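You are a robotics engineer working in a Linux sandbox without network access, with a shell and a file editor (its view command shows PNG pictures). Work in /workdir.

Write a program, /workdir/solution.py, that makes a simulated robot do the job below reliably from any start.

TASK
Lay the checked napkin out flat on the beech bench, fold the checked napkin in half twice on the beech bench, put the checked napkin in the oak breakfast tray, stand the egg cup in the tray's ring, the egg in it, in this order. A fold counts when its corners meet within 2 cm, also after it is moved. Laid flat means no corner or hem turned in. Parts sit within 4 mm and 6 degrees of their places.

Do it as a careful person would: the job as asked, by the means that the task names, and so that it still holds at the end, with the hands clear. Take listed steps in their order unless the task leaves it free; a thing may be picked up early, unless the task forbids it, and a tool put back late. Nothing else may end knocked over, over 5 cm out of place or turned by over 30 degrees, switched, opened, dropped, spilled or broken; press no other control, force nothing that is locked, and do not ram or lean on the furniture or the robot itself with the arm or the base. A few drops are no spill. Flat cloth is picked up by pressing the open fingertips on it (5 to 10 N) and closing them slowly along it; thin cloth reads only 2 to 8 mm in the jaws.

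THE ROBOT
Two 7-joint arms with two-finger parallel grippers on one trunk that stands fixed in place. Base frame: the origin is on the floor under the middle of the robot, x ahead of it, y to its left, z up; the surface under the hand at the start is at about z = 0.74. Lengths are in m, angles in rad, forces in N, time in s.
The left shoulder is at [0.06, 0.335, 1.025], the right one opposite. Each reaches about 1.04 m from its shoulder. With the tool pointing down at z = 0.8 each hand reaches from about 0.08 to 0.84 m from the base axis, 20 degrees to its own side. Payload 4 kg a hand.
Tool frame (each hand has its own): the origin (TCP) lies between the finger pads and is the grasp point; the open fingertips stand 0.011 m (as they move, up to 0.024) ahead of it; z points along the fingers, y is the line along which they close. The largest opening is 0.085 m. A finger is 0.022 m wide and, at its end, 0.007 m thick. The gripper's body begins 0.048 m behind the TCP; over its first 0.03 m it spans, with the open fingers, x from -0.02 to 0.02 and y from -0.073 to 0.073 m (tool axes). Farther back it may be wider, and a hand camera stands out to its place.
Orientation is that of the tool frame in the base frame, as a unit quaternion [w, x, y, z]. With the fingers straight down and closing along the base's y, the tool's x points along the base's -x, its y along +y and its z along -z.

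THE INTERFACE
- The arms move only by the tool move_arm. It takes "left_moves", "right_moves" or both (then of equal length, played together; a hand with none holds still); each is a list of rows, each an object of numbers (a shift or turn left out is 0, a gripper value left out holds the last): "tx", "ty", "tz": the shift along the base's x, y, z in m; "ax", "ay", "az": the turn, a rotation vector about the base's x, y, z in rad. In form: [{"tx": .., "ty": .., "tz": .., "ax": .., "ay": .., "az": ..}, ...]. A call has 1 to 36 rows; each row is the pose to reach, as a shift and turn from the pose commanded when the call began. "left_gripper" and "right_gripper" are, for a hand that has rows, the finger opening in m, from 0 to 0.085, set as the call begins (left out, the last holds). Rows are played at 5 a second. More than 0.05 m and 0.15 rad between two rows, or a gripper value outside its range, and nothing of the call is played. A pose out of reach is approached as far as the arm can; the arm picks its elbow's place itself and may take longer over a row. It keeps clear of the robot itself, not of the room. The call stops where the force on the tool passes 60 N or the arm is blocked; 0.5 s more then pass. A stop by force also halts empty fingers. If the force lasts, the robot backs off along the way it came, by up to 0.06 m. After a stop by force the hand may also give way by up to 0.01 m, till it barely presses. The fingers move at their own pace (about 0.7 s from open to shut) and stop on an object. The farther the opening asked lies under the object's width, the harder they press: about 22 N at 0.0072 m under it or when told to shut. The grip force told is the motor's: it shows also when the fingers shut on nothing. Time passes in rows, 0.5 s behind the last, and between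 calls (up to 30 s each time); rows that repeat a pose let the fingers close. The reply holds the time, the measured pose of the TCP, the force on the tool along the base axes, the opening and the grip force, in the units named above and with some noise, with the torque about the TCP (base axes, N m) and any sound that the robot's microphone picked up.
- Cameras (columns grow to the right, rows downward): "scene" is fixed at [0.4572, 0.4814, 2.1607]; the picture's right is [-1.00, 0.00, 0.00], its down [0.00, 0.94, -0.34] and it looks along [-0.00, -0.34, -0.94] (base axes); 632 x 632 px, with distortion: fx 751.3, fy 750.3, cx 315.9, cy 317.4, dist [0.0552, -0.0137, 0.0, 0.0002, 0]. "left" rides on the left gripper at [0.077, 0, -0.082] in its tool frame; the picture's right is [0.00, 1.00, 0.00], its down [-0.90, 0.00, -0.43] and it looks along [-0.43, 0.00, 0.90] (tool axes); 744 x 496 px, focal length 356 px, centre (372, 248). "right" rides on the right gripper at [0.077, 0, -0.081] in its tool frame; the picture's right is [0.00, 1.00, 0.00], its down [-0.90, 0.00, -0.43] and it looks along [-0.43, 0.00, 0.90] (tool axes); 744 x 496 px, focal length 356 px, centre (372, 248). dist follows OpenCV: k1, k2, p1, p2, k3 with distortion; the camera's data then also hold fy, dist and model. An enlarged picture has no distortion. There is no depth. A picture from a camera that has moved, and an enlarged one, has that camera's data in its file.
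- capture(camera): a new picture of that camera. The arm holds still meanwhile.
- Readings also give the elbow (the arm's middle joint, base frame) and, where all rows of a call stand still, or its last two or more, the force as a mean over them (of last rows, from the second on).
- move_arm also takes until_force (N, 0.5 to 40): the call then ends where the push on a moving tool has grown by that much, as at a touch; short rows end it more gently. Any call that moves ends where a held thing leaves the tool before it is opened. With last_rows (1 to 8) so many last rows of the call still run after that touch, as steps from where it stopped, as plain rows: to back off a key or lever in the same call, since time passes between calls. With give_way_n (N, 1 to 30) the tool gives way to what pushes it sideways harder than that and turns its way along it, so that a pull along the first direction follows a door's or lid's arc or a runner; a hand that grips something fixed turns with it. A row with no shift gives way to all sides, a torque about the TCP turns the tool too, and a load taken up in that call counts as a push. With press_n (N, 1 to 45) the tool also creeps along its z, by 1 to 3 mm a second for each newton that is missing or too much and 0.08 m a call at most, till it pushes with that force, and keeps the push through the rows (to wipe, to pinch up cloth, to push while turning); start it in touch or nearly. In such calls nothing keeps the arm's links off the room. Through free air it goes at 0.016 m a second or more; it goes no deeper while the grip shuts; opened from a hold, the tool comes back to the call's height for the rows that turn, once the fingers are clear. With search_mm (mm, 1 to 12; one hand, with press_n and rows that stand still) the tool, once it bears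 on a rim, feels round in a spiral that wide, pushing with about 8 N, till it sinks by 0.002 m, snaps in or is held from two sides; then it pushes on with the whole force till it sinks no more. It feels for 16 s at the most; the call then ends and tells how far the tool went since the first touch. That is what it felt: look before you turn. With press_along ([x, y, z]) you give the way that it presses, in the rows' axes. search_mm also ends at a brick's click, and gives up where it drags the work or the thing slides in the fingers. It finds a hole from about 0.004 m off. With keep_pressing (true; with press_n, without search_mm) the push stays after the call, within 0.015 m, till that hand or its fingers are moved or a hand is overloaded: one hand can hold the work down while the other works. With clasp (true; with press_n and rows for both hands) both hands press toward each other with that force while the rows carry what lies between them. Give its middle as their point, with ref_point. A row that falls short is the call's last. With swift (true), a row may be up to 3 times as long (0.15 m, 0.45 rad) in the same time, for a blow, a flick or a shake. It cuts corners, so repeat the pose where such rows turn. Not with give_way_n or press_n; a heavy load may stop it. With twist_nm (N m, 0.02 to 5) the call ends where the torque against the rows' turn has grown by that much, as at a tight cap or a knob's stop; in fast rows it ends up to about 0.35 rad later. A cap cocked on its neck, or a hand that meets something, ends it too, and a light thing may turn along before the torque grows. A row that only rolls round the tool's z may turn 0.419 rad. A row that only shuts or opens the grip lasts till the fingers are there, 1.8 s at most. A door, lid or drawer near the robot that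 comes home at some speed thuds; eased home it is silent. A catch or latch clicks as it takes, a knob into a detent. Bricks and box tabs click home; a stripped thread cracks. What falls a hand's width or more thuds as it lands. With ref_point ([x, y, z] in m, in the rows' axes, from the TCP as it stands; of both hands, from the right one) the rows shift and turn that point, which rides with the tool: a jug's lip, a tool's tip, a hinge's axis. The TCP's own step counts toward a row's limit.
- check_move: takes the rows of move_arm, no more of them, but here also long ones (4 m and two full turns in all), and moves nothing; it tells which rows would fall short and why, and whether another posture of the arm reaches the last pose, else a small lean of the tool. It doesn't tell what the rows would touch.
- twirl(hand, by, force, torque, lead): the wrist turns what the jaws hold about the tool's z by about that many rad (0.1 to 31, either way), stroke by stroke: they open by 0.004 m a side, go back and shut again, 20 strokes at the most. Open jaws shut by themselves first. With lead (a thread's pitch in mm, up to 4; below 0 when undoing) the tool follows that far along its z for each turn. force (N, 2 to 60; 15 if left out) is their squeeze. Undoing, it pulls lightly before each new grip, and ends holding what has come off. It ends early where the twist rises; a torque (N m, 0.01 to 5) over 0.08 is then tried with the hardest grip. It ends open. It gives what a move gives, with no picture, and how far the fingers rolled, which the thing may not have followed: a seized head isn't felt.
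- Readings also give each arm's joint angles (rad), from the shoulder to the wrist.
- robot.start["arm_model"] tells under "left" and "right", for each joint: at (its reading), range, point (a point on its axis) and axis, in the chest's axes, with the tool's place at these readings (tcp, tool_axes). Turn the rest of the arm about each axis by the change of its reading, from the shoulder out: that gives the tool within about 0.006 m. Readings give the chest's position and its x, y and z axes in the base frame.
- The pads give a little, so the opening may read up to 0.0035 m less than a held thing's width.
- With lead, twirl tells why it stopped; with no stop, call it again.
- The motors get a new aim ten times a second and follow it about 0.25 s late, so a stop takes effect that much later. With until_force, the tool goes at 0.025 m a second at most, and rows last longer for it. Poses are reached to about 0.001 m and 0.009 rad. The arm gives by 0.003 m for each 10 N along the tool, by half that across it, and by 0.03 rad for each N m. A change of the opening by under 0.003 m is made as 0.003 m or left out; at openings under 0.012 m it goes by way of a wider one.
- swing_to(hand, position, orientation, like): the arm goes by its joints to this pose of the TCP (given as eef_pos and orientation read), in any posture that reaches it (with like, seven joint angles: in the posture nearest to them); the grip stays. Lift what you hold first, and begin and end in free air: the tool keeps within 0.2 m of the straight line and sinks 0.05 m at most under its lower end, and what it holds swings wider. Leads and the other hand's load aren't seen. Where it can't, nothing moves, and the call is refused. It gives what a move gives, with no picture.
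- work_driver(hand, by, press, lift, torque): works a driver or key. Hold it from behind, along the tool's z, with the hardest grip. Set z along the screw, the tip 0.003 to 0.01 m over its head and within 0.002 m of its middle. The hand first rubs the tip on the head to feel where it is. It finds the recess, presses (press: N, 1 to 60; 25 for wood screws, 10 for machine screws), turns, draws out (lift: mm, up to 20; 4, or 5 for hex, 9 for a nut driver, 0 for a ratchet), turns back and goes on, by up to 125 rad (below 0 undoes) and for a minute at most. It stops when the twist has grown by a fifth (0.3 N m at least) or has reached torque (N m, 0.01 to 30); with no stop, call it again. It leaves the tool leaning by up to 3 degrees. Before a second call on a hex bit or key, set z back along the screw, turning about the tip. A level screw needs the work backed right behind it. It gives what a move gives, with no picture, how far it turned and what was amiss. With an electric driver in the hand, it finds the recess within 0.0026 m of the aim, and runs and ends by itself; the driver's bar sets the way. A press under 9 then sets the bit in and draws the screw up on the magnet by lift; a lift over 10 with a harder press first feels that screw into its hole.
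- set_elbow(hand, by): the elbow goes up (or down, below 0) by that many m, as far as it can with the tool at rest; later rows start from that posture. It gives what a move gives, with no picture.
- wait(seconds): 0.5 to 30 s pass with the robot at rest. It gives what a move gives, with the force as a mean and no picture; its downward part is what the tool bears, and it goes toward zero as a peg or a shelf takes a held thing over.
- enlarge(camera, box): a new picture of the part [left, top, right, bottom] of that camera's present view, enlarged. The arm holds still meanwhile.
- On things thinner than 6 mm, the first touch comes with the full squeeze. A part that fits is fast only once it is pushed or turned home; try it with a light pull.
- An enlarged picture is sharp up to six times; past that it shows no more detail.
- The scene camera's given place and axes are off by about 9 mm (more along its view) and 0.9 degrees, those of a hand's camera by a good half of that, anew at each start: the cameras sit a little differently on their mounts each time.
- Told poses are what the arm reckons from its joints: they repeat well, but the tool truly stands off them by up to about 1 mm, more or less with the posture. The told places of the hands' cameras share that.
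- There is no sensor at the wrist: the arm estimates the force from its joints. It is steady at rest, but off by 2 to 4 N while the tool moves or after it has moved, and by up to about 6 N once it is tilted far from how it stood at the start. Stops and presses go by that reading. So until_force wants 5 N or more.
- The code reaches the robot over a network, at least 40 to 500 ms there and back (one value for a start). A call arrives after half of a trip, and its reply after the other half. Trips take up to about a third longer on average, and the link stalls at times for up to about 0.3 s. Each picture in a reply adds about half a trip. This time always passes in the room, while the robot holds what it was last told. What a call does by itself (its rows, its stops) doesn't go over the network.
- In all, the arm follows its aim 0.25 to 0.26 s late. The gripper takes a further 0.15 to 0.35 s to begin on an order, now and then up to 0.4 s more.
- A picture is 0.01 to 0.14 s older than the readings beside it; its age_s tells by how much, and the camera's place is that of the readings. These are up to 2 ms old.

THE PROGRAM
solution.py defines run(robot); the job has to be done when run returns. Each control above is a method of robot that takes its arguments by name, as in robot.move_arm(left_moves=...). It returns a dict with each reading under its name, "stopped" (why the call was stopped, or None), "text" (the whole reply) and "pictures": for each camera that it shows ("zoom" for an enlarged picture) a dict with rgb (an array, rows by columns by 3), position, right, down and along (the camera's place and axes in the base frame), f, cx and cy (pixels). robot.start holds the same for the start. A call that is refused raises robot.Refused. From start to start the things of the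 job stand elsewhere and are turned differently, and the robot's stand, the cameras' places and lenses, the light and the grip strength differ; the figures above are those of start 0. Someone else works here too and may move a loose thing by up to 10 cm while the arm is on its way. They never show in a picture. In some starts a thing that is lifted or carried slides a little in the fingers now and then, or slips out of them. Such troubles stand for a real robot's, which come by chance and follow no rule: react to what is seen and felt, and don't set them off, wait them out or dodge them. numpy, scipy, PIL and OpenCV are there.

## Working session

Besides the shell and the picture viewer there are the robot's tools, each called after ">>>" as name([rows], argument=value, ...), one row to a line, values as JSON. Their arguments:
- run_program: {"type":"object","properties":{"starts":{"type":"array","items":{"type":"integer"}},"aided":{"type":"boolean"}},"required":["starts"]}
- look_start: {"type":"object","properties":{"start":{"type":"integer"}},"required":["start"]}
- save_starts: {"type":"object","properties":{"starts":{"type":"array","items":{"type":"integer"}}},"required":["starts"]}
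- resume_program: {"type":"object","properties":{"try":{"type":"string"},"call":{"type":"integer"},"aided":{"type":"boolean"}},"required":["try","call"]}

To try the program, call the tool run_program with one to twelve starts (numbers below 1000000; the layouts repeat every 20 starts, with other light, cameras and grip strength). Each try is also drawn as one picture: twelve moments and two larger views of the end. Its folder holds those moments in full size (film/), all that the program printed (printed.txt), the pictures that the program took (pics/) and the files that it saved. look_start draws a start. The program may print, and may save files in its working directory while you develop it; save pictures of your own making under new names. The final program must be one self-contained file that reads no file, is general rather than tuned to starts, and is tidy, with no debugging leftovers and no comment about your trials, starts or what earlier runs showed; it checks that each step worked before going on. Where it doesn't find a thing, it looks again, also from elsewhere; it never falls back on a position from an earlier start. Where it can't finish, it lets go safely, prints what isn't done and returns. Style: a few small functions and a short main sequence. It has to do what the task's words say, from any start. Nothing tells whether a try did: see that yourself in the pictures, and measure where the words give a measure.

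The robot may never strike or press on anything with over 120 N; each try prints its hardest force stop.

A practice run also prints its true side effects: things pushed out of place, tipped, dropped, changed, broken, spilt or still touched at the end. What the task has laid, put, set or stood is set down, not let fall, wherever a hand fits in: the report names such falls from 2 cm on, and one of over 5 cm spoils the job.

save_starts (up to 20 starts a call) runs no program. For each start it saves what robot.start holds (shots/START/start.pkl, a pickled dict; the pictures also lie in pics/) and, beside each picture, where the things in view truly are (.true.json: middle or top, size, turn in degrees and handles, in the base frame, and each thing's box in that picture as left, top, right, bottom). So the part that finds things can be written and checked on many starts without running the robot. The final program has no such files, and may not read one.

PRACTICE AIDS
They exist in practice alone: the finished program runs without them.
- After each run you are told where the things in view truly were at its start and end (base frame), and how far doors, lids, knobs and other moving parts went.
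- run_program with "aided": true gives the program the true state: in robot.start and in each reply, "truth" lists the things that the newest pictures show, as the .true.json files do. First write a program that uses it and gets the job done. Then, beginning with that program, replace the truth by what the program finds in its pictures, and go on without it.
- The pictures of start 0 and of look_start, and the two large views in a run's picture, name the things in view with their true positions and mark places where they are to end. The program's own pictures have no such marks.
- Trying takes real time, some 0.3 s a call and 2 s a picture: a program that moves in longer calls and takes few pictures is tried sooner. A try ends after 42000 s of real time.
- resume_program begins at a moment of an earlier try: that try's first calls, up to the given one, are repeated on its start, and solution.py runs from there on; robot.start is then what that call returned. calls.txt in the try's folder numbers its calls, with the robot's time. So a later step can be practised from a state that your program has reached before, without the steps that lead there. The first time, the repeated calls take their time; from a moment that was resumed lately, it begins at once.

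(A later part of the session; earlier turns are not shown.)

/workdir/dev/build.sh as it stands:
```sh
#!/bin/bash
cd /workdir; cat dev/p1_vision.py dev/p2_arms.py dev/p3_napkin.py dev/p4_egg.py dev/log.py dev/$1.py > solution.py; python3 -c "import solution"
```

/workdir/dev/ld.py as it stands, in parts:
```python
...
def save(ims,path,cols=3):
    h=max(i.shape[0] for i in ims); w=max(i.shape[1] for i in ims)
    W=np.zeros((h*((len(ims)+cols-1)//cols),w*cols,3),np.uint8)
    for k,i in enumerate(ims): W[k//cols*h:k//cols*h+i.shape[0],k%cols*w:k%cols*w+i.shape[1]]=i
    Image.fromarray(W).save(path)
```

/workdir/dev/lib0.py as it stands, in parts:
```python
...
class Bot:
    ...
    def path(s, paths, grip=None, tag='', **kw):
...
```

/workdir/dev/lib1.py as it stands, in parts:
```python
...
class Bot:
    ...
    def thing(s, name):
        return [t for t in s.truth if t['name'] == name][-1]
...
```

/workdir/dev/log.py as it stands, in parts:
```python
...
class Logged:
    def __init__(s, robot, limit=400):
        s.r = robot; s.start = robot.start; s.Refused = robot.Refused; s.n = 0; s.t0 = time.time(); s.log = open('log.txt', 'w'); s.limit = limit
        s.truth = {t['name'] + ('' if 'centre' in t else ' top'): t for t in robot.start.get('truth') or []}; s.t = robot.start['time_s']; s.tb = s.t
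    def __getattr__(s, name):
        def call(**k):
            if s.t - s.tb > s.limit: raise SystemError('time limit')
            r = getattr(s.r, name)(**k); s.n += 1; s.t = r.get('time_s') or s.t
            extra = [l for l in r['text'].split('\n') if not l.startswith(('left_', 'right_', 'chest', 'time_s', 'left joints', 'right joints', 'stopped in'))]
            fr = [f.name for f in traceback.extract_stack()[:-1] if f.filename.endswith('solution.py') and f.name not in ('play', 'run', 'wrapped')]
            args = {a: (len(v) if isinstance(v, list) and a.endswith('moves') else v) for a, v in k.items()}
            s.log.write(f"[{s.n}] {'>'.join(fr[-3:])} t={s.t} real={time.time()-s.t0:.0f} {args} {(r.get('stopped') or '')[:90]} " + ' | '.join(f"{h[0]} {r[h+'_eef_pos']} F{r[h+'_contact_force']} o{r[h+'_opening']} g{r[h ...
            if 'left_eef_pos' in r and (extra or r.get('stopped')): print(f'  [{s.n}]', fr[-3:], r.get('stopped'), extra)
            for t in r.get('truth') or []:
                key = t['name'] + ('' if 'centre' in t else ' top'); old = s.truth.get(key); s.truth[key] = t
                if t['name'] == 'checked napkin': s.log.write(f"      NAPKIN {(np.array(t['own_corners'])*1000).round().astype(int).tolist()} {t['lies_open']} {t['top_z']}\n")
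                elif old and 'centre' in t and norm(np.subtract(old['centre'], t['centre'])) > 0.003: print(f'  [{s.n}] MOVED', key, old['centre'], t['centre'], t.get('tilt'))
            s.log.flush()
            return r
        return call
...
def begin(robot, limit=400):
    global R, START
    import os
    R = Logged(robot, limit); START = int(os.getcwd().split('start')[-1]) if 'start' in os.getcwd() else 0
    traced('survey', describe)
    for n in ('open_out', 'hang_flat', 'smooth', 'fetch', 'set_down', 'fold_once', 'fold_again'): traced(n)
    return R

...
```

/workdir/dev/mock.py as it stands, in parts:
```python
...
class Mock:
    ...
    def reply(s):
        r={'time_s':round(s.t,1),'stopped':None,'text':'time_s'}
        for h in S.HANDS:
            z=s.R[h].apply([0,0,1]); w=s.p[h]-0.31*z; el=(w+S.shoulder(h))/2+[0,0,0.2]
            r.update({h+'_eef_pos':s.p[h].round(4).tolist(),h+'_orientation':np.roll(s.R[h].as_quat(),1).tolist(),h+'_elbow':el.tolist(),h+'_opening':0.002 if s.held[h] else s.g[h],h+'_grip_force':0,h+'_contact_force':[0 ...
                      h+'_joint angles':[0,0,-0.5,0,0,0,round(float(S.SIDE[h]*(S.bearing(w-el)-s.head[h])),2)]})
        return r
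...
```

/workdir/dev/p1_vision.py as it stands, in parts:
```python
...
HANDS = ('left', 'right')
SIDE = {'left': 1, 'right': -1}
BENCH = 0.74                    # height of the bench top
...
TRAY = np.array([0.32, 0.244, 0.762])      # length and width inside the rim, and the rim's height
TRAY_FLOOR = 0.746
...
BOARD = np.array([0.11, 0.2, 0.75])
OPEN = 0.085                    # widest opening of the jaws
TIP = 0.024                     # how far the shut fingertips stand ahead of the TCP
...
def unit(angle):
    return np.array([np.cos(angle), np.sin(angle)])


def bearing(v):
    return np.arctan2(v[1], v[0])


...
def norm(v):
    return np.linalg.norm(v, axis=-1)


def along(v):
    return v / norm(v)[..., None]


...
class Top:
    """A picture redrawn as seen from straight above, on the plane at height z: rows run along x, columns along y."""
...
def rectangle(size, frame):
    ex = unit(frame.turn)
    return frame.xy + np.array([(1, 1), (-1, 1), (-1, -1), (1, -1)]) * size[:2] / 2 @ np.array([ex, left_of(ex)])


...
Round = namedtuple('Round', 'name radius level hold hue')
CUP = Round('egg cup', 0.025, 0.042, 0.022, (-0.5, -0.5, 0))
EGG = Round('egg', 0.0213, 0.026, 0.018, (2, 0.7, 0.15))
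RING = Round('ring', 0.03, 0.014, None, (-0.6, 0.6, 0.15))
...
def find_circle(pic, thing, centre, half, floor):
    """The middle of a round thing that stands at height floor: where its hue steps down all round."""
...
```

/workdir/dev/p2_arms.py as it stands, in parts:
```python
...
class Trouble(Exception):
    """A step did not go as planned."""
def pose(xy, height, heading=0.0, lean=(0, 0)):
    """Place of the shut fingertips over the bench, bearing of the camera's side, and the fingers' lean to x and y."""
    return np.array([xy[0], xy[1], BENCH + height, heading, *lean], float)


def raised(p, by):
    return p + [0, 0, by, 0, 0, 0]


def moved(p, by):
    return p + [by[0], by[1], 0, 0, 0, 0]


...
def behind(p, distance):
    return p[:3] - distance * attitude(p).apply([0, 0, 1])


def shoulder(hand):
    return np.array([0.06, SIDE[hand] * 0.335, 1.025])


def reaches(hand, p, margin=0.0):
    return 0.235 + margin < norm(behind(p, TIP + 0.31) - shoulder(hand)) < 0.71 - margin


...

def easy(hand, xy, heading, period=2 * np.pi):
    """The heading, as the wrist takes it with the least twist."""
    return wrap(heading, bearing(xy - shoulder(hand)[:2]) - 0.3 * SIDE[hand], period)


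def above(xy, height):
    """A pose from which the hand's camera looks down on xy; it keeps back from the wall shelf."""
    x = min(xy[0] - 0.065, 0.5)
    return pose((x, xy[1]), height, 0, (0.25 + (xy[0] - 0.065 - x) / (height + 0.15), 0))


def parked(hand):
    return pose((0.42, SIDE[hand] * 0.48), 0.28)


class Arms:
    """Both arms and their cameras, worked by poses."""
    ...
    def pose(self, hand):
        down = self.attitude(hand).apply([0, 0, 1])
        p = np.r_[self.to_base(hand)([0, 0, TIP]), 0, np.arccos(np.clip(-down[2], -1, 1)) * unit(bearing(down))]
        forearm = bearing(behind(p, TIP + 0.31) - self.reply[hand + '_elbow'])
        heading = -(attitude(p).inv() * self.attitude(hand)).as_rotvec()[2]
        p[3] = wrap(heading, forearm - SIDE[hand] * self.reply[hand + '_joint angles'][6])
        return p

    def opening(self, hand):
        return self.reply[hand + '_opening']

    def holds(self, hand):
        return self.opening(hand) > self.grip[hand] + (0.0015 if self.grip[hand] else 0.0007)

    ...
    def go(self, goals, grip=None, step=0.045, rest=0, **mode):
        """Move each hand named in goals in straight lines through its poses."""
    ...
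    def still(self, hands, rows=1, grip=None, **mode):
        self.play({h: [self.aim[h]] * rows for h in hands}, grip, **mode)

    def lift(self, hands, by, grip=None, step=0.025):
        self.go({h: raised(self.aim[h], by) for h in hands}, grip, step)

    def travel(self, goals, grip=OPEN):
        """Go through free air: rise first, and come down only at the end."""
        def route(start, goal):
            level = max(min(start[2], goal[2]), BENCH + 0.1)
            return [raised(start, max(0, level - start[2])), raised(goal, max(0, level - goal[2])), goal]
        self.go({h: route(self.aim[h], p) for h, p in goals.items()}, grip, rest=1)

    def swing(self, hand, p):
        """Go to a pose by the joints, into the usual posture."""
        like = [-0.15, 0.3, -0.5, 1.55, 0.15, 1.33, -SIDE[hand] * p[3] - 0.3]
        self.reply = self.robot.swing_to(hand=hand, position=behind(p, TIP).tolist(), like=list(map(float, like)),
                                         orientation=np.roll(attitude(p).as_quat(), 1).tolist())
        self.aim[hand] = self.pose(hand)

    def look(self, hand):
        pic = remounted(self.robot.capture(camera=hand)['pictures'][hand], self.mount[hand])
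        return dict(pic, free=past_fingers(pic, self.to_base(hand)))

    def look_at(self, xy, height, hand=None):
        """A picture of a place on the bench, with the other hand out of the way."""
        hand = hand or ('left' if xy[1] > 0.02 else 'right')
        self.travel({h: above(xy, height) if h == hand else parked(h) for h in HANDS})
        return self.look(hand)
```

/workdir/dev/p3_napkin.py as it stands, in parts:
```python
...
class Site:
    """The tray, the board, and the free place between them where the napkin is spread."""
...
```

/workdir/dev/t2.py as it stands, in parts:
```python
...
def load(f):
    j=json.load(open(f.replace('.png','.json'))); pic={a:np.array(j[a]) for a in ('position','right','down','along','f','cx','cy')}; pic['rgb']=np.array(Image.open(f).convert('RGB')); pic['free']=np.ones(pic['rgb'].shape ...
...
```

```bash
cd /workdir; cat > dev/t3.py <<'EOF'
import sys,pickle,glob,numpy as np,cv2
sys.path.insert(0,'/workdir'); import solution as S
from PIL import Image
out=[]; lim=float(sys.argv[2])
for d in sorted(glob.glob(f'/workdir/runs/{sys.argv[1]}_*/circles.pkl')):
    s=d.split('/')[-2]
    for pic,name,a,xy,t in pickle.load(open(d,'rb')):
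        th={'egg':S.EGG,'egg cup':S.CUP,'ring':S.RING}[name]; c=S.find_circle(pic,th,*a)
        s+=f' {name[-3:]} {c.match:.2f}'+(f'({S.norm(c.xy-t["centre"][:2]-(name=="ring")*np.array([-0.117,0.0535]))*1000:.0f})' if t else '')
        if c.match<lim:
            im=S.Top(pic,c.xy,0.05,a[2]+th.level,0.0005).rgb[::-1,::-1].copy(); cv2.circle(im,(100,100),int(th.radius/0.0005),(0,255,0),1); cv2.putText(im,f'{d.split("/")[-2][-2:]} {name} {c.match:.2f}',(2,12),0,0.45,(255,255,0),1); out.append(im)
    print(s)
out=out[:18]; out+=[np.zeros_like(out[0])]*(-len(out)%6)
Image.fromarray(np.vstack([np.hstack(out[i:i+6]) for i in range(0,len(out),6)])).save('/tmp/a.png')
EOF
python3 dev/t3.py 062 0.95
```

```text
062_start40 ing 1.00(0) cup 1.00(3) cup 1.00(3) cup 1.00(2)
062_start41 ing 1.00(2) cup 1.00(1) cup 1.00(2) cup 0.83(1) ing 1.00(3) egg 0.97(3) egg 0.95(2) egg 0.98(2) cup 1.00(2) cup 0.93(2) egg 1.00(3)
062_start43 ing 1.00(2) cup 1.00(1) cup 1.00(1) cup 0.99(3) ing 1.00(2) egg 1.00(2) egg 1.00(2) egg 0.91(3) cup 0.95(1) cup 0.55(1) egg 1.00(1)
062_start44 ing 1.00(1) cup 1.00(3) cup 0.73(2)
062_start47 ing 1.00(1) cup 1.00(2) cup 1.00(0) cup 0.89(1)
062_start49 ing 1.00(2) cup 1.00(3) cup 1.00(2) cup 1.00(2) ing 1.00(3) egg 1.00(5) egg 1.00(1) egg 1.00(2) cup 1.00(2) cup 0.81(1) egg 1.00(2)
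062_start51 ing 1.00(1) cup 1.00(3) cup 1.00(2) cup 0.98(3) ing 1.00(3) egg 1.00(4) egg 1.00(2) egg 1.00(2) cup 1.00(2) cup 0.87(2) egg 1.00(4)
062_start59 ing 1.00(2) cup 1.00(2) cup 0.79(2) cup 0.94(1) ing 0.87(2) egg 0.92(2) egg 0.69(2)
```

View /tmp/a.png

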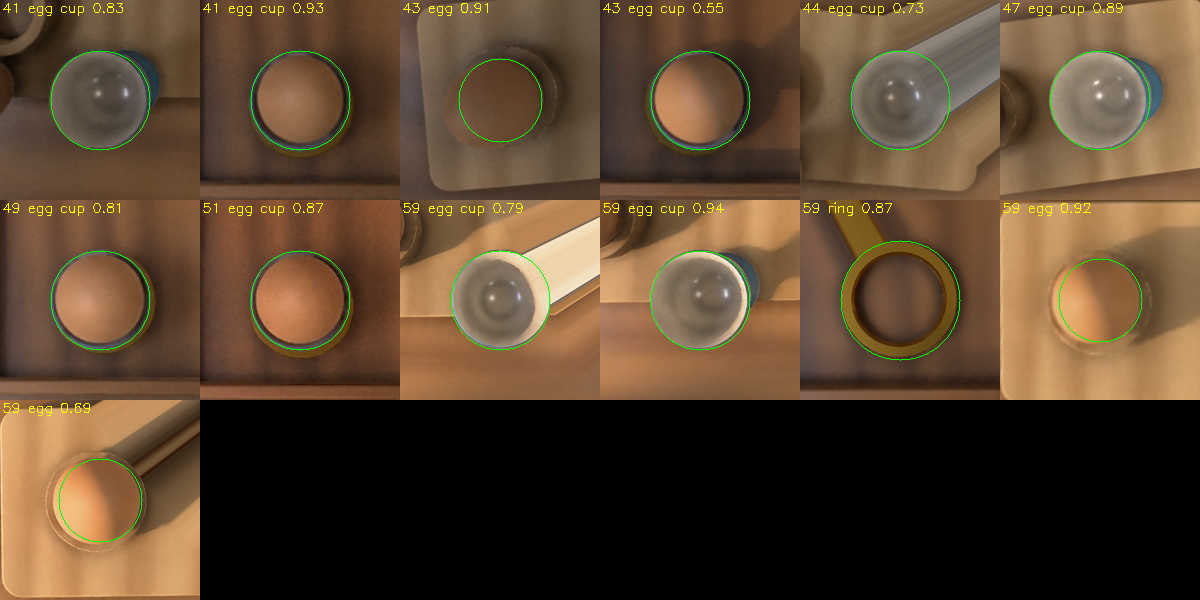

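```bash
cd /workdir; python3 - <<'EOF'
p='/workdir/dev/p2_arms.py'; s=open(p).read()
old=s[s.index("    def travel(self"):s.index("    def swing(self")]
new='''    def travel(self, goals, grip=OPEN):
        """Go through free air: rise first, keep off the shoulder, and come down only at the end."""
        def route(hand, start, goal):
            level = max(min(start[2], goal[2]), BENCH + 0.1)
            a, b = (raised(p, max(0, level - p[2])) for p in (start, goal))
            return [a, round_shoulder(hand, a, b), b, goal]
        self.go({h: route(h, self.aim[h], p) for h, p in goals.items()}, grip, rest=1)

'''
s=s.replace(old,new)
s=s.replace('''def easy(hand''','''def round_shoulder(hand, a, b):
    """A pose half-way from a to b; where that way passes too near the shoulder, one that leads round it."""
    way = np.linspace(a, b, 21)
    wrists = np.array([behind(p, TIP + 0.31) for p in way]) - shoulder(hand)
    i = np.argmin(norm(wrists))
    return moved(way[i], (0.27 - norm(wrists[i, :2])) * along(wrists[i, :2])) if norm(wrists[i]) < 0.234 else way[10]


def easy(hand''')
open(p,'w').write(s)
p='/workdir/dev/log.py'; s=open(p).read()
s=s.replace("> 0.003: print(f'  [{s.n}] MOVED'","> 0.003 and not s.held and not held: print(f'  [{s.n}] MOVED'")
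s=s.replace("            for t in r.get('truth') or []:\n","            held = any(r.get(h + '_grip_force', 0) > 8 and r[h + '_opening'] > 0.03 for h in HANDS)\n            for t in r.get('truth') or []:\n")
s=s.replace("            s.log.flush()\n","            s.log.flush(); s.held = held if 'left_eef_pos' in r else s.held\n").replace("s.limit = limit","s.limit = limit; s.held = False")
s=s.replace("if 'left_eef_pos' in r and (extra or r.get('stopped')): print(f'  [{s.n}]', fr[-3:], r.get('stopped'), extra)","if 'left_eef_pos' in r and (extra or r.get('stopped') and 'seat' not in fr): print(f'  [{s.n}]', fr[-3:], (r.get('stopped') or '')[:70], extra)")
open(p,'w').write(s)
p='/workdir/dev/p1_vision.py'; s=open(p).read()
s=s.replace("EGG = Round('egg', 0.0213, 0.026, 0.018,","EGG = Round('egg', 0.0215, 0.026, 0.0135,")
open(p,'w').write(s)
EOF
cat > dev/p4_egg.py <<'EOF'


# ---------------------------------------------------------------- the egg cup and the egg

CLEAR = 0.072                   # height over the bench at which a carried thing's foot clears the egg
SEEN = 0.75                     # match from which a circle is believed
IN_CUP = TRAY_FLOOR + 0.02      # height of the egg's foot in the cup


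def floor_at(site, xy):
    for size, frame, floor in ((BOARD, site.board, BOARD[2]), (TRAY, site.tray, TRAY_FLOOR)):
        if cv2.pointPolygonTest(rectangle(size, frame).astype(np.float32), tuple(map(float, xy)), True) > -0.003:
            return floor
    return BENCH


def search(arms, site, thing, guess):
    """Roughly where a round thing stands; where it is not near the guess, the rest of the bench is looked over."""
    for xy in (guess, site.board.xy, site.middle, site.tray.xy, site.board.xy + (0.2, 0), site.board.xy + (0, -0.15)):
        seen = find_circle(arms.look_at(xy, 0.24), thing, xy, 0.2, floor_at(site, xy))
        if seen.match > SEEN:
            return seen.xy
    raise Trouble(f'the {thing.name} is not in sight')


def standing_back(p):
    """The pose from which the camera looks nearly straight down on what is under p."""
    return moved(p, -(0.055 + 0.04 * norm(p[4:])) * unit(p[3]))


def stance(hand, xy, lean):
    """A pose over xy with this lean, from which the hand can look and go down; None if it has none."""
    for heading in bearing(xy - shoulder(hand)[:2]) + SIDE[hand] * np.array([0, -0.5, 0.5, -1, 1, -1.5]):
        p = pose(xy, CLEAR + 0.028, heading, lean * unit(heading))
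        if all(reaches(hand, q, 0.012) for q in (p, raised(p, -CLEAR), standing_back(p))):
            return p


def carrier(start, goal):
    """The hand that can carry a thing upright from start to goal with the least lean, and that lean."""
    for lean in np.arange(0, 0.8, 0.03):
        for hand in HANDS:
            if all(stance(hand, xy, lean) is not None for xy in (start, goal)):
                return hand, lean
    raise Trouble('no hand reaches both places')


def sight(arms, hand, p, thing, floor):
    """Where a round thing near p stands, as seen from straight above."""
    for _ in range(3):
        arms.travel({hand: standing_back(p)}, None)
        seen = find_circle(arms.look(hand), thing, p[:2], 0.11, floor)
        if seen.match < SEEN:
            break
        if norm(seen.xy - p[:2]) < 0.015:
            return seen.xy
        p = np.r_[seen.xy, p[2:]]
    raise Trouble(f'the {thing.name} is not where it was')


def grasp(arms, site, hand, p, thing):
    """Take the thing near p and lift it; gives the height of the fingertips over its foot."""
    arms.travel({h: standing_back(p) if h == hand else parked(h) for h in HANDS})
    xy = sight(arms, hand, p, thing, floor_at(site, p[:2]))
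    floor, hold, width = floor_at(site, xy), thing.hold + 0.011 * norm(p[4:]), 2 * thing.radius
    low = np.r_[xy, floor + hold, p[3:]]
    if not reaches(hand, low):
        raise Trouble(f'the {thing.name} was moved')
    arms.go({hand: np.r_[xy, p[2:]]}, width + 0.021, rest=2)
    arms.go({hand: low}, until_force=9)
    seen = find_circle(arms.look(hand), thing, xy, 0.03, floor)
    if norm(arms.aim[hand][:3] - low[:3]) > 0.005 or seen.match < 0.4 or norm(seen.xy - xy) > 0.007:
        raise Trouble(f'the {thing.name} is not between the fingers')
    arms.go({hand: low}, width + 0.008)
    arms.still([hand], 3, width - 0.008)
    arms.go({hand: [raised(low, 0.02), raised(low, BENCH + CLEAR - floor)]}, step=0.02)
    if not arms.holds(hand):
        raise Trouble(f'the {thing.name} is not in the hand')
    return hold


def seat(arms, hand, xy, height):
    """Lower the held thing at xy until it is borne, with the fingertips at about that height; let go and rise."""
    low = np.r_[xy, height, arms.aim[hand][3:]]
    arms.go({hand: [np.r_[xy, arms.aim[hand][2:]], raised(low, 0.028)]}, step=0.02, rest=2)
    arms.go({hand: raised(low, -0.008)}, step=0.003, until_force=5)
    print('   seat', ((arms.aim[hand] - low)[:3] * 1000).round(1), arms.opening(hand), arms.reply[hand + '_grip_force'])
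    width = arms.opening(hand)
    for more in (0.004, 0.018):
        arms.still([hand], 2, min(OPEN, width + more))
    arms.lift([hand], 0.08)


def set_aside(arms, site):
    """Stand what a hand holds at the free place, and bring the hands up."""
    for hand in HANDS:
        if arms.holds(hand):
            arms.travel({hand: np.r_[site.middle[0] - 0.05, site.y, arms.aim[hand][2:]]}, None)
            seat(arms, hand, arms.aim[hand][:2], BENCH + 0.018)
    arms.go({h: raised(p, max(0, BENCH + 0.11 - p[2])) for h, p in arms.aim.items()})


def stand_in(arms, site, thing, holder, goal, foot, known=None):
    """Stand the thing in its holder near goal. Gives where the hand let go of it.

    `known` is such a place for the holder itself; it is truer than sight as long as the two agree.
    """
    start = site.board.xy
    for _ in range(6):
        try:
            start = search(arms, site, thing, start)
            hand, lean = carrier(start, goal)
            print('  ', hand, lean)
            hold = grasp(arms, site, hand, stance(hand, start, lean), thing)
            over = stance(hand, goal, lean)
            goal = sight(arms, hand, over, holder, TRAY_FLOOR)
            if not arms.holds(hand):
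                raise Trouble(f'the {thing.name} slipped')
            seat(arms, hand, known if known is not None and norm(known - goal) < 0.004 else goal, foot + hold)
            placed, start = arms.aim[hand][:2], goal
            if norm(sight(arms, hand, np.r_[goal, over[2:]], thing, foot) - goal) < 0.004:
                return placed
            print(f'the {thing.name} does not sit in the {holder.name}')
        except Trouble as trouble:
            print(f'placing the {thing.name}:', trouble)
            set_aside(arms, site)
    raise Trouble(f'the {thing.name} would not go into the {holder.name}')
EOF
cat > dev/x8.py <<'EOF'

def true(n): t = R.truth.get(n); return t and (t['centre'], t.get('tilt'))

def run(robot):
    global find_circle
    arms = Arms(begin(robot, 300)); site = Site(arms); plain = find_circle; log = []
    def told(pic, thing, *a):
        c = plain(pic, thing, *a); t = R.truth.get({'egg': 'boiled egg', 'egg cup': 'egg cup', 'ring': 'oak breakfast tray'}[thing.name])
        log.append((dict(pic), thing.name, a, c.xy, t)); pickle.dump(log, open('circles.pkl', 'wb')); return c
    find_circle = told
    try:
        cup = stand_in(arms, site, CUP, RING, search(arms, site, RING, site.tray.xy), TRAY_FLOOR)
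        stand_in(arms, site, EGG, CUP, cup, IN_CUP, cup)
    except (Trouble, SystemError) as e: print('END', e)
    print('END', true('egg cup'), true('boiled egg'))
EOF
dev/build.sh x8
```

```text
(no output)
```

>>> run_program(starts=[40,42,44,45,46,47,48,50,52,53,58,59], aided=true)

```text
start 40: the program ran to its end; ended at 109 s after 47 calls; force stops 0; side effects: none; picture: runs/063_start40/film.png
truly, at the start (base frame, m): checked napkin middle [0.657, -0.38, 0.758], its own corners [[0.707, -0.352, 0.74], [0.75, -0.432, 0.742], [0.629, -0.442, 0.74], [0.566, -0.248, 0.741]], 27% lying open; beech bench top [0.685, 0.14, 0.74], turned -90.0 degrees; oak breakfast tray top [0.543, 0.32, 0.746], turned -90.0 degrees; egg cup middle [0.405, -0.386, 0.771], turned 0.0 degrees; boiled egg middle [0.405, -0.296, 0.777], turned 0.0 degrees; egg board middle [0.405, -0.341, 0.752], turned 0.0 degrees; oak breakfast tray middle [0.505, 0.32, 0.751], turned -90.0 degrees
truly, at the end (base frame, m): checked napkin middle [0.657, -0.38, 0.758], its own corners [[0.707, -0.352, 0.74], [0.75, -0.432, 0.742], [0.629, -0.442, 0.74], [0.566, -0.248, 0.741]], 27% lying open; beech bench top [0.685, 0.14, 0.74], turned -90.0 degrees; oak breakfast tray top [0.543, 0.32, 0.746], turned -90.0 degrees; egg cup middle [0.386, 0.375, 0.767], turned 50.0 degrees; boiled egg middle [0.385, 0.376, 0.794], turned 62.0 degrees; oak breakfast tray middle [0.505, 0.32, 0.751], turned -90.0 degrees; egg board middle [0.404, -0.341, 0.752], turned 0.0 degrees
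   right 0.3
   seat [ 1.3 -0.5  0.5] 0.048 27.2
   left 0.12
   seat [-0.1  0.2  6.5] 0.042 28.2
END ([0.386, 0.375, 0.767], 0) ([0.385, 0.376, 0.794], 5)

start 42: the program ran to its end; ended at 95 s after 46 calls; force stops 0; side effects: none; picture: runs/063_start42/film.png
truly, at the start (base frame, m): checked napkin middle [0.558, -0.334, 0.759], its own corners [[0.585, -0.296, 0.741], [0.645, -0.387, 0.741], [0.528, -0.406, 0.741], [0.434, -0.224, 0.741]], 27% lying open; beech bench top [0.585, 0.19, 0.74], turned -90.0 degrees; oak breakfast tray top [0.443, 0.37, 0.746], turned -90.0 degrees; egg cup middle [0.307, -0.345, 0.771], turned 163.0 degrees; boiled egg middle [0.314, -0.263, 0.777], turned 2.0 degrees; egg board middle [0.315, -0.308, 0.752], turned 2.0 degrees; oak breakfast tray middle [0.405, 0.37, 0.751], turned -90.0 degrees
truly, at the end (base frame, m): checked napkin middle [0.558, -0.334, 0.759], its own corners [[0.585, -0.296, 0.741], [0.645, -0.387, 0.741], [0.528, -0.406, 0.741], [0.434, -0.224, 0.741]], 27% lying open; beech bench top [0.585, 0.19, 0.74], turned -90.0 degrees; oak breakfast tray top [0.443, 0.37, 0.746], turned -90.0 degrees; egg cup middle [0.288, 0.426, 0.767], turned 168.0 degrees; boiled egg middle [0.288, 0.426, 0.793], turned 63.0 degrees; oak breakfast tray middle [0.405, 0.37, 0.751], turned -90.0 degrees; egg board middle [0.316, -0.308, 0.752], turned 2.0 degrees
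   left 0.15
   seat [ 0.1 -0.4  0.7] 0.0492 31.4
   left 0.0
   seat [0.6 0.1 7. ] 0.0421 30.4
END ([0.288, 0.426, 0.767], 0) ([0.288, 0.426, 0.793], 0)

start 44: the program ran to its end; ended at 87 s after 46 calls; force stops 0; side effects: none; picture: runs/063_start44/film.png
truly, at the start (base frame, m): checked napkin middle [0.65, -0.148, 0.761], its own corners [[0.682, -0.119, 0.741], [0.749, -0.199, 0.747], [0.635, -0.222, 0.764], [0.526, -0.049, 0.743]], 21% lying open; beech bench top [0.685, 0.29, 0.74], turned -90.0 degrees; oak breakfast tray top [0.543, 0.47, 0.746], turned -90.0 degrees; egg cup middle [0.408, -0.234, 0.771], turned -5.0 degrees; boiled egg middle [0.366, -0.156, 0.777], turned -52.0 degrees; egg board middle [0.411, -0.189, 0.752], turned -5.0 degrees; oak breakfast tray middle [0.505, 0.47, 0.751], turned -90.0 degrees
truly, at the end (base frame, m): checked napkin middle [0.65, -0.148, 0.761], its own corners [[0.682, -0.119, 0.741], [0.749, -0.199, 0.747], [0.635, -0.222, 0.764], [0.526, -0.049, 0.743]], 21% lying open; beech bench top [0.685, 0.29, 0.74], turned -90.0 degrees; oak breakfast tray top [0.543, 0.47, 0.746], turned -90.0 degrees; egg cup middle [0.388, 0.524, 0.767], turned 79.0 degrees; boiled egg middle [0.388, 0.525, 0.794], turned 31.0 degrees; oak breakfast tray middle [0.505, 0.47, 0.751], turned -90.0 degrees; egg board middle [0.411, -0.189, 0.752], turned -5.0 degrees
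   left 0.0
   seat [0.4 0.4 3.3] 0.0487 25.5
   left 0.0
   seat [-0.2  0.5  7.2] 0.042 26.1
END ([0.388, 0.524, 0.767], 0) ([0.388, 0.525, 0.794], 2)

start 45: the program ran to its end; ended at 101 s after 46 calls; force stops 0; side effects: none; picture: runs/063_start45/film.png
truly, at the start (base frame, m): checked napkin middle [0.669, -0.277, 0.758], its own corners [[0.713, -0.241, 0.741], [0.757, -0.342, 0.742], [0.645, -0.369, 0.741], [0.58, -0.162, 0.741]], 27% lying open; beech bench top [0.685, 0.19, 0.74], turned -90.0 degrees; oak breakfast tray top [0.543, 0.37, 0.746], turned -90.0 degrees; egg cup middle [0.398, -0.35, 0.771], turned -8.0 degrees; boiled egg middle [0.411, -0.261, 0.777], turned -8.0 degrees; egg board middle [0.404, -0.305, 0.752], turned -8.0 degrees; oak breakfast tray middle [0.505, 0.37, 0.751], turned -90.0 degrees
truly, at the end (base frame, m): checked napkin middle [0.669, -0.277, 0.758], its own corners [[0.713, -0.241, 0.741], [0.757, -0.342, 0.742], [0.645, -0.369, 0.741], [0.58, -0.162, 0.741]], 27% lying open; beech bench top [0.685, 0.19, 0.74], turned -90.0 degrees; oak breakfast tray top [0.543, 0.37, 0.746], turned -90.0 degrees; egg cup middle [0.386, 0.424, 0.767], turned 41.0 degrees; boiled egg middle [0.386, 0.423, 0.793], turned 66.0 degrees; oak breakfast tray middle [0.505, 0.37, 0.751], turned -90.0 degrees; egg board middle [0.404, -0.306, 0.752], turned -8.0 degrees
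   left 0.24
   seat [0.7 0.5 1.3] 0.0496 41.4
   left 0.03
   seat [-0.1  0.2  6.5] 0.0397 23.0
END ([0.386, 0.424, 0.767], 0) ([0.386, 0.423, 0.793], 0)

start 46: the program ran to its end; ended at 83 s after 46 calls; force stops 0; side effects: none; picture: runs/063_start46/film.png
truly, at the start (base frame, m): checked napkin middle [0.569, -0.204, 0.758], its own corners [[0.611, -0.163, 0.741], [0.642, -0.275, 0.743], [0.555, -0.325, 0.741], [0.473, -0.061, 0.741]], 26% lying open; beech bench top [0.585, 0.24, 0.74], turned -90.0 degrees; oak breakfast tray top [0.443, 0.42, 0.746], turned -90.0 degrees; egg cup middle [0.315, -0.285, 0.771], turned 0.0 degrees; boiled egg middle [0.315, -0.195, 0.777], turned 0.0 degrees; egg board middle [0.315, -0.24, 0.752], turned 0.0 degrees; oak breakfast tray middle [0.405, 0.42, 0.751], turned -90.0 degrees
truly, at the end (base frame, m): checked napkin middle [0.569, -0.204, 0.758], its own corners [[0.611, -0.163, 0.741], [0.642, -0.275, 0.743], [0.555, -0.325, 0.741], [0.473, -0.061, 0.741]], 26% lying open; beech bench top [0.585, 0.24, 0.74], turned -90.0 degrees; oak breakfast tray top [0.443, 0.42, 0.746], turned -90.0 degrees; egg cup middle [0.287, 0.475, 0.767], turned 104.0 degrees; boiled egg middle [0.287, 0.475, 0.794], turned 96.0 degrees; oak breakfast tray middle [0.405, 0.42, 0.751], turned -90.0 degrees; egg board middle [0.315, -0.239, 0.752], turned 0.0 degrees
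   left 0.0
   seat [ 0.5 -0.1  0.8] 0.0485 36.1
   left 0.0
   seat [ 0.9 -0.4  6.8] 0.0416 37.5
END ([0.287, 0.475, 0.767], 0) ([0.287, 0.475, 0.794], 2)

start 47: the program ran to its end; ended at 86 s after 46 calls; force stops 0; side effects: none; picture: runs/063_start47/film.png
truly, at the start (base frame, m): checked napkin middle [0.586, -0.203, 0.758], its own corners [[0.624, -0.159, 0.741], [0.69, -0.227, 0.741], [0.589, -0.291, 0.74], [0.45, -0.105, 0.741]], 28% lying open; beech bench top [0.585, 0.24, 0.74], turned -90.0 degrees; oak breakfast tray top [0.443, 0.42, 0.746], turned -90.0 degrees; egg cup middle [0.288, -0.276, 0.771], turned 8.0 degrees; boiled egg middle [0.275, -0.187, 0.777], turned 8.0 degrees; oak breakfast tray middle [0.405, 0.42, 0.751], turned -90.0 degrees; egg board middle [0.281, -0.232, 0.752], turned 8.0 degrees
truly, at the end (base frame, m): checked napkin middle [0.586, -0.203, 0.758], its own corners [[0.624, -0.159, 0.741], [0.69, -0.227, 0.741], [0.589, -0.291, 0.74], [0.45, -0.105, 0.741]], 28% lying open; beech bench top [0.585, 0.24, 0.74], turned -90.0 degrees; oak breakfast tray top [0.443, 0.42, 0.746], turned -90.0 degrees; egg cup middle [0.288, 0.476, 0.767], turned 106.0 degrees; boiled egg middle [0.288, 0.476, 0.794], turned 108.0 degrees; oak breakfast tray middle [0.405, 0.42, 0.751], turned -90.0 degrees; egg board middle [0.281, -0.232, 0.752], turned 8.0 degrees
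   left 0.0
   seat [-0.4 -0.2  1.4] 0.048 21.5
   left 0.0
   seat [0.  0.5 7.1] 0.0412 22.5
END ([0.288, 0.476, 0.767], 0) ([0.288, 0.476, 0.794], 5)

start 48: the program ran to its end; ended at 190 s after 106 calls; force stops 0; side effects: none; picture: runs/063_start48/film.png
truly, at the start (base frame, m): checked napkin middle [0.577, -0.285, 0.756], its own corners [[0.608, -0.243, 0.741], [0.689, -0.318, 0.741], [0.556, -0.353, 0.741], [0.442, -0.19, 0.741]], 31% lying open; beech bench top [0.585, 0.19, 0.74], turned -90.0 degrees; oak breakfast tray top [0.443, 0.37, 0.746], turned -90.0 degrees; egg cup middle [0.281, -0.337, 0.771], turned -2.0 degrees; boiled egg middle [0.285, -0.248, 0.777], turned -2.0 degrees; egg board middle [0.283, -0.292, 0.752], turned -2.0 degrees; oak breakfast tray middle [0.405, 0.37, 0.751], turned -90.0 degrees
truly, at the end (base frame, m): checked napkin middle [0.577, -0.285, 0.756], its own corners [[0.608, -0.243, 0.741], [0.689, -0.318, 0.741], [0.556, -0.353, 0.741], [0.442, -0.19, 0.741]], 31% lying open; beech bench top [0.585, 0.19, 0.74], turned -90.0 degrees; oak breakfast tray top [0.442, 0.369, 0.746], turned -90.0 degrees; egg cup middle [0.462, 0.026, 0.761], turned 39.0 degrees; boiled egg middle [0.462, 0.024, 0.787], turned 68.0 degrees; oak breakfast tray middle [0.404, 0.369, 0.751], turned -90.0 degrees; egg board middle [0.282, -0.293, 0.752], turned -2.0 degrees
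   left 0.09
   seat [0.7 0.4 6.4] 0.0475 20.9
   left 0.0
   seat [ 0.9 -0.4 14.6] 0.0426 26.9
the egg does not sit in the egg cup
   left 0.0
placing the egg: the egg is not between the fingers
   left 0.0
placing the egg: the egg cup is not where it was
   seat [-0.4  0.  -3.1] 0.0471 34.6
   left 0.0
placing the egg: the egg is not between the fingers
   left 0.0
placing the egg: the egg is not between the fingers
   left 0.0
placing the egg: the egg is not between the fingers
END the egg would not go into the egg cup
END ([0.462, 0.026, 0.761], 0) ([0.462, 0.024, 0.787], 15)

start 50: the program ran to its end; ended at 86 s after 46 calls; force stops 0; side effects: none; picture: runs/063_start50/film.png
truly, at the start (base frame, m): checked napkin middle [0.693, -0.319, 0.762], its own corners [[0.745, -0.259, 0.745], [0.805, -0.333, 0.743], [0.678, -0.414, 0.741], [0.536, -0.248, 0.741]], 26% lying open; beech bench top [0.685, 0.19, 0.74], turned -90.0 degrees; oak breakfast tray top [0.543, 0.37, 0.746], turned -90.0 degrees; egg cup middle [0.38, -0.311, 0.771], turned 113.0 degrees; boiled egg middle [0.396, -0.23, 0.777], turned 7.0 degrees; egg board middle [0.401, -0.275, 0.752], turned 7.0 degrees; oak breakfast tray middle [0.505, 0.37, 0.751], turned -90.0 degrees
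truly, at the end (base frame, m): checked napkin middle [0.693, -0.319, 0.762], its own corners [[0.745, -0.259, 0.745], [0.805, -0.333, 0.743], [0.678, -0.414, 0.741], [0.536, -0.248, 0.741]], 26% lying open; beech bench top [0.685, 0.19, 0.74], turned -90.0 degrees; oak breakfast tray top [0.543, 0.37, 0.746], turned -90.0 degrees; egg cup middle [0.388, 0.424, 0.767], turned -170.0 degrees; boiled egg middle [0.388, 0.425, 0.794], turned 81.0 degrees; oak breakfast tray middle [0.505, 0.37, 0.751], turned -90.0 degrees; egg board middle [0.401, -0.275, 0.752], turned 7.0 degrees
   left 0.12
   seat [-0.2  0.   0.1] 0.0496 33.3
   left 0.0
   seat [ 0.4 -0.9  7. ] 0.0425 32.3
END ([0.388, 0.424, 0.767], 0) ([0.388, 0.425, 0.794], 2)

start 52: the program ran to its end; ended at 89 s after 46 calls; force stops 0; side effects: none; picture: runs/063_start52/film.png
truly, at the start (base frame, m): checked napkin middle [0.633, -0.38, 0.761], its own corners [[0.654, -0.327, 0.74], [0.739, -0.393, 0.741], [0.658, -0.468, 0.747], [0.494, -0.309, 0.741]], 23% lying open; beech bench top [0.635, 0.14, 0.74], turned -90.0 degrees; oak breakfast tray top [0.493, 0.32, 0.746], turned -90.0 degrees; egg cup middle [0.331, -0.393, 0.771], turned 78.0 degrees; boiled egg middle [0.352, -0.294, 0.777], turned 6.0 degrees; egg board middle [0.357, -0.338, 0.752], turned 6.0 degrees; oak breakfast tray middle [0.455, 0.32, 0.751], turned -90.0 degrees
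truly, at the end (base frame, m): checked napkin middle [0.633, -0.38, 0.761], its own corners [[0.654, -0.327, 0.74], [0.739, -0.393, 0.741], [0.658, -0.468, 0.747], [0.494, -0.309, 0.741]], 23% lying open; beech bench top [0.635, 0.14, 0.74], turned -90.0 degrees; oak breakfast tray top [0.493, 0.32, 0.746], turned -90.0 degrees; egg cup middle [0.337, 0.374, 0.767], turned 106.0 degrees; boiled egg middle [0.337, 0.374, 0.794], turned 81.0 degrees; oak breakfast tray middle [0.455, 0.32, 0.751], turned -90.0 degrees; egg board middle [0.357, -0.338, 0.752], turned 6.0 degrees
   right 0.24
   seat [0.4 0.9 0.4] 0.0492 18.8
   left 0.06
   seat [0.6 0.1 6.5] 0.0424 17.2
END ([0.337, 0.374, 0.767], 0) ([0.337, 0.374, 0.794], 4)

start 53: the program ran to its end; ended at 87 s after 46 calls; force stops 0; side effects: none; picture: runs/063_start53/film.png
truly, at the start (base frame, m): checked napkin middle [0.675, -0.354, 0.757], its own corners [[0.703, -0.318, 0.741], [0.77, -0.377, 0.744], [0.679, -0.435, 0.741], [0.551, -0.238, 0.741]], 30% lying open; beech bench top [0.685, 0.14, 0.74], turned -90.0 degrees; oak breakfast tray top [0.543, 0.32, 0.746], turned -90.0 degrees; egg cup middle [0.404, -0.397, 0.771], turned -87.0 degrees; boiled egg middle [0.401, -0.319, 0.777], turned -2.0 degrees; egg board middle [0.399, -0.364, 0.752], turned -2.0 degrees; oak breakfast tray middle [0.505, 0.32, 0.751], turned -90.0 degrees
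truly, at the end (base frame, m): checked napkin middle [0.675, -0.354, 0.757], its own corners [[0.703, -0.318, 0.741], [0.77, -0.377, 0.744], [0.679, -0.435, 0.741], [0.551, -0.238, 0.741]], 30% lying open; beech bench top [0.685, 0.14, 0.74], turned -90.0 degrees; oak breakfast tray top [0.543, 0.32, 0.746], turned -90.0 degrees; egg cup middle [0.388, 0.374, 0.767], turned -39.0 degrees; boiled egg middle [0.388, 0.375, 0.794], turned 63.0 degrees; oak breakfast tray middle [0.505, 0.32, 0.751], turned -90.0 degrees; egg board middle [0.4, -0.363, 0.752], turned -2.0 degrees
   right 0.3
   seat [-1.1  1.1  1.3] 0.048 17.3
   left 0.18
   seat [-0.1  0.1  7. ] 0.0425 16.7
END ([0.388, 0.374, 0.767], 0) ([0.388, 0.375, 0.794], 2)

start 58: the program ran to its end; ended at 137 s after 70 calls; force stops 0; side effects: none; picture: runs/063_start58/film.png
truly, at the start (base frame, m): checked napkin middle [0.62, -0.394, 0.759], its own corners [[0.667, -0.35, 0.74], [0.689, -0.465, 0.741], [0.603, -0.498, 0.741], [0.534, -0.266, 0.741]], 27% lying open; beech bench top [0.635, 0.09, 0.74], turned -90.0 degrees; oak breakfast tray top [0.493, 0.27, 0.746], turned -90.0 degrees; egg cup middle [0.317, -0.421, 0.771], turned 179.0 degrees; boiled egg middle [0.342, -0.343, 0.777], turned 7.0 degrees; egg board middle [0.347, -0.388, 0.752], turned 7.0 degrees; oak breakfast tray middle [0.455, 0.27, 0.751], turned -90.0 degrees
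truly, at the end (base frame, m): checked napkin middle [0.62, -0.394, 0.759], its own corners [[0.667, -0.35, 0.74], [0.689, -0.465, 0.741], [0.603, -0.498, 0.741], [0.534, -0.266, 0.741]], 27% lying open; beech bench top [0.635, 0.09, 0.74], turned -90.0 degrees; oak breakfast tray top [0.493, 0.27, 0.746], turned -90.0 degrees; egg cup middle [0.336, 0.326, 0.767], turned -153.0 degrees; boiled egg middle [0.336, 0.326, 0.794], turned 53.0 degrees; oak breakfast tray middle [0.455, 0.27, 0.751], turned -90.0 degrees; egg board middle [0.347, -0.387, 0.752], turned 7.0 degrees
   right 0.12
   seat [ 0.4  0.5 -0.1] 0.049 36.7
   right 0.12
  [39] ['sight', 'travel', 'go']  ['right hand out of reach, approached as far as the arm can: row 9 (row 9: joint 1 at its end (1 is at the shoulder); short by 0.033 m and 0.017 rad)']
placing the egg: a hand fell short of its place
   seat [-0.1 -0.1 -1.9] 0.0415 35.3
   left 0.0
   seat [ 1.  -0.3  7. ] 0.0422 39.4
END ([0.336, 0.326, 0.767], 0) ([0.336, 0.326, 0.794], 3)

start 59: the program ran to its end; ended at 90 s after 46 calls; force stops 0; side effects: none; picture: runs/063_start59/film.png
truly, at the start (base frame, m): checked napkin middle [0.681, -0.225, 0.757], its own corners [[0.708, -0.175, 0.74], [0.768, -0.281, 0.754], [0.668, -0.316, 0.741], [0.555, -0.125, 0.742]], 30% lying open; beech bench top [0.685, 0.29, 0.74], turned -90.0 degrees; oak breakfast tray top [0.543, 0.47, 0.746], turned -90.0 degrees; egg cup middle [0.37, -0.221, 0.771], turned 134.0 degrees; boiled egg middle [0.414, -0.144, 0.777], turned 1.0 degrees; egg board middle [0.415, -0.189, 0.752], turned 1.0 degrees; oak breakfast tray middle [0.505, 0.47, 0.751], turned -90.0 degrees
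truly, at the end (base frame, m): checked napkin middle [0.681, -0.225, 0.757], its own corners [[0.708, -0.175, 0.74], [0.768, -0.281, 0.754], [0.668, -0.316, 0.741], [0.555, -0.125, 0.742]], 30% lying open; beech bench top [0.685, 0.29, 0.74], turned -90.0 degrees; oak breakfast tray top [0.543, 0.47, 0.746], turned -90.0 degrees; egg cup middle [0.388, 0.525, 0.767], turned -135.0 degrees; boiled egg middle [0.388, 0.525, 0.794], turned 86.0 degrees; oak breakfast tray middle [0.505, 0.47, 0.751], turned -90.0 degrees; egg board middle [0.415, -0.189, 0.752], turned 0.0 degrees
   left 0.0
   seat [0.  0.4 0.2] 0.0477 24.2
   left 0.0
   seat [-0.1 -0.1  7.3] 0.0417 24.4
END ([0.388, 0.525, 0.767], 0) ([0.388, 0.525, 0.794], 3)
```

```bash
cd /workdir; python3 - <<'EOF'
import pickle,numpy as np,sys
sys.path.insert(0,'/workdir'); import solution as S
for pic,name,a,xy,t in pickle.load(open('runs/063_start48/circles.pkl','rb'))[:17]:
    th={'egg':S.EGG,'egg cup':S.CUP,'ring':S.RING}[name]; c=S.find_circle(pic,th,*a)
    print(name, a[1:], f'{c.match:.2f}', xy.round(4), t and (t['centre'],t.get('tilt')))
EOF
python3 dev/t3.py 063 0.8 | cut -c1-200; grep -E "^\[(3[6-9]|40)\]" runs/063_start58/log.txt | cut -c1-330
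```

```text
ring (0.2, 0.746) 1.00 [0.2864 0.4219] ([0.405, 0.37, 0.751], 0)
egg cup (0.2, np.float64(0.75)) 1.00 [ 0.2795 -0.3359] ([0.281, -0.337, 0.771], 0)
egg cup (0.11, np.float64(0.75)) 1.00 [ 0.2797 -0.3369] ([0.281, -0.337, 0.771], 0)
egg cup (0.03, np.float64(0.75)) 0.89 [ 0.2803 -0.3379] ([0.281, -0.337, 0.771], 0)
ring (0.11, 0.746) 1.00 [0.2852 0.4248] ([0.405, 0.37, 0.751], 0)
egg cup (0.11, 0.746) 1.00 [0.2876 0.4264] ([0.287, 0.425, 0.771], 12)
egg (0.2, np.float64(0.75)) 1.00 [ 0.2832 -0.2451] ([0.285, -0.248, 0.777], 0)
egg (0.11, np.float64(0.75)) 1.00 [ 0.283  -0.2468] ([0.285, -0.248, 0.777], 0)
egg (0.03, np.float64(0.75)) 0.93 [ 0.2839 -0.2496] ([0.285, -0.248, 0.777], 0)
egg cup (0.11, 0.746) 1.00 [0.2873 0.4268] ([0.287, 0.425, 0.771], 12)
egg (0.11, 0.766) 1.00 [0.2834 0.4244] ([0.285, 0.424, 0.793], 15)
egg (0.2, 0.746) 1.00 [0.2845 0.4233] ([0.285, 0.424, 0.793], 15)
egg (0.11, 0.746) 0.99 [0.2849 0.4218] ([0.285, 0.424, 0.793], 15)
egg (0.03, 0.746) 0.75 [0.2804 0.4288] ([0.285, 0.424, 0.793], 15)
egg (0.2, 0.746) 1.00 [0.2843 0.4239] ([0.285, 0.424, 0.793], 15)
egg (0.11, 0.746) 1.00 [0.2783 0.426 ] ([0.285, 0.424, 0.793], 15)
egg (0.03, 0.746) 0.76 [0.282  0.4282] ([0.285, 0.424, 0.793], 15)
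063_start40 ing 1.00(0) cup 1.00(3) cup 1.00(2) cup 1.00(2) ing 1.00(2) cup 1.00(1) egg 1.00(3) egg 1.00(2) egg 0.99(1) cup 1.00(1) egg 1.00(2)
063_start42 ing 1.00(4) cup 1.00(4) cup 1.00(3) cup 0.86(1) ing 1.00(3) cup 1.00(3) egg 1.00(4) egg 1.00(2) egg 0.93(3) cup 1.00(3) egg 1.00(2)
063_start44 ing 1.00(1) cup 1.00(3) cup 1.00(1) cup 0.76(2) ing 1.00(1) cup 1.00(1) egg 0.98(1) egg 0.99(0) egg 0.96(4) cup 1.00(1) egg 1.00(2)
063_start45 ing 1.00(2) cup 1.00(3) cup 1.00(1) cup 0.98(2) ing 1.00(3) cup 1.00(2) egg 1.00(4) egg 1.00(1) egg 0.98(2) cup 1.00(2) egg 1.00(1)
063_start46 ing 1.00(1) cup 1.00(2) cup 1.00(1) cup 0.81(2) ing 1.00(2) cup 1.00(0) egg 1.00(2) egg 1.00(2) egg 0.93(3) cup 1.00(1) egg 1.00(0)
063_start47 ing 1.00(1) cup 1.00(2) cup 1.00(1) cup 0.72(2) ing 1.00(1) cup 1.00(1) egg 1.00(2) egg 1.00(1) egg 0.91(4) cup 1.00(1) egg 1.00(1)
063_start48 ing 1.00(2) cup 1.00(2) cup 1.00(1) cup 0.89(1) ing 1.00(3) cup 1.00(2) egg 1.00(3) egg 1.00(2) egg 0.93(2) cup 1.00(2) egg 1.00(2) egg 1.00(1) egg 0.99(2) egg 0.75(7) egg 1.00(1) egg 1.00
063_start50 ing 1.00(2) cup 1.00(2) cup 1.00(1) cup 0.74(2) ing 1.00(0) cup 1.00(2) egg 1.00(2) egg 1.00(2) egg 0.91(6) cup 1.00(2) egg 1.00(3)
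063_start52 ing 1.00(3) cup 1.00(1) cup 1.00(2) cup 0.99(1) ing 1.00(1) cup 1.00(1) egg 1.00(1) egg 1.00(1) egg 0.94(3) cup 1.00(1) egg 1.00(1)
063_start53 ing 1.00(3) cup 1.00(1) cup 1.00(2) cup 1.00(1) ing 1.00(1) cup 0.99(1) egg 1.00(1) egg 1.00(1) egg 0.96(1) cup 1.00(1) egg 1.00(1)
063_start58 ing 1.00(2) cup 1.00(3) cup 1.00(3) cup 0.87(2) ing 1.00(4) cup 1.00(3) egg 1.00(4) egg 1.00(2) egg 0.82(2) egg 0.62(420) egg 0.60(318) egg 0.96(5) egg 0.99(1) egg 0.93(3) cup 1.00(2) egg 
063_start59 ing 1.00(2) cup 1.00(2) cup 1.00(1) cup 0.65(1) ing 1.00(2) cup 1.00(1) egg 0.94(2) egg 0.87(2) egg 0.87(3) cup 1.00(1) egg 1.00(1)
[36] stand_in>grasp>go t=75.9 real=219 {'right_moves': 1, 'right_gripper': 0.051}  l [0.4199, 0.4795, 1.0433] F[0.4, 0.2, 1.3] o0.0853 g0.1 q7 0.496 | r [0.3375, -0.3461, 0.7886] F[-0.3, -0.4, 0.7] o0.0513 g0.1 q7 0.457
[37] stand_in>grasp>still t=77.7 real=225 {'right_moves': 3, 'right_gripper': 0.034999999999999996}  l [0.4199, 0.4795, 1.0433] F[0.4, 0.3, 1.2] o0.0853 g0.1 q7 0.496 | r [0.3379, -0.3459, 0.7891] F[0.3, 0.1, -0.4] o0.0415 g34.8 q7 0.464
[38] stand_in>grasp>go t=79.2 real=231 {'right_moves': 4}  l [0.42, 0.4795, 1.0432] F[0.7, 0.0, 1.2] o0.0853 g0.2 q7 0.496 | r [0.3371, -0.3458, 0.8505] F[1.9, 0.4, -1.2] o0.0415 g35.5 q7 0.661
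[39] sight>travel>go t=82.9 real=246 {'right_moves': 17}  l [0.4199, 0.4796, 1.0433] F[0.3, 0.4, 0.9] o0.0853 g0.0 q7 0.496 | r [0.3239, -0.0289, 0.8638] F[0.3, 0.0, -3.4] o0.0415 g35.2 q7 -0.853['right hand out of reach, approached as far as the arm can: row 9 (row 9: joint 1 at its end (1 is at the shoulder); short by 0.033 m 
[40] set_aside>travel>go t=85.0 real=255 {'right_moves': 7}  l [0.42, 0.4795, 1.0434] F[-0.2, 0.7, 0.8] o0.0853 g0.0 q7 0.496 | r [0.4555, -0.0744, 0.8636] F[-1.6, 0.2, -1.9] o0.0415 g35.7 q7 -0.442
```

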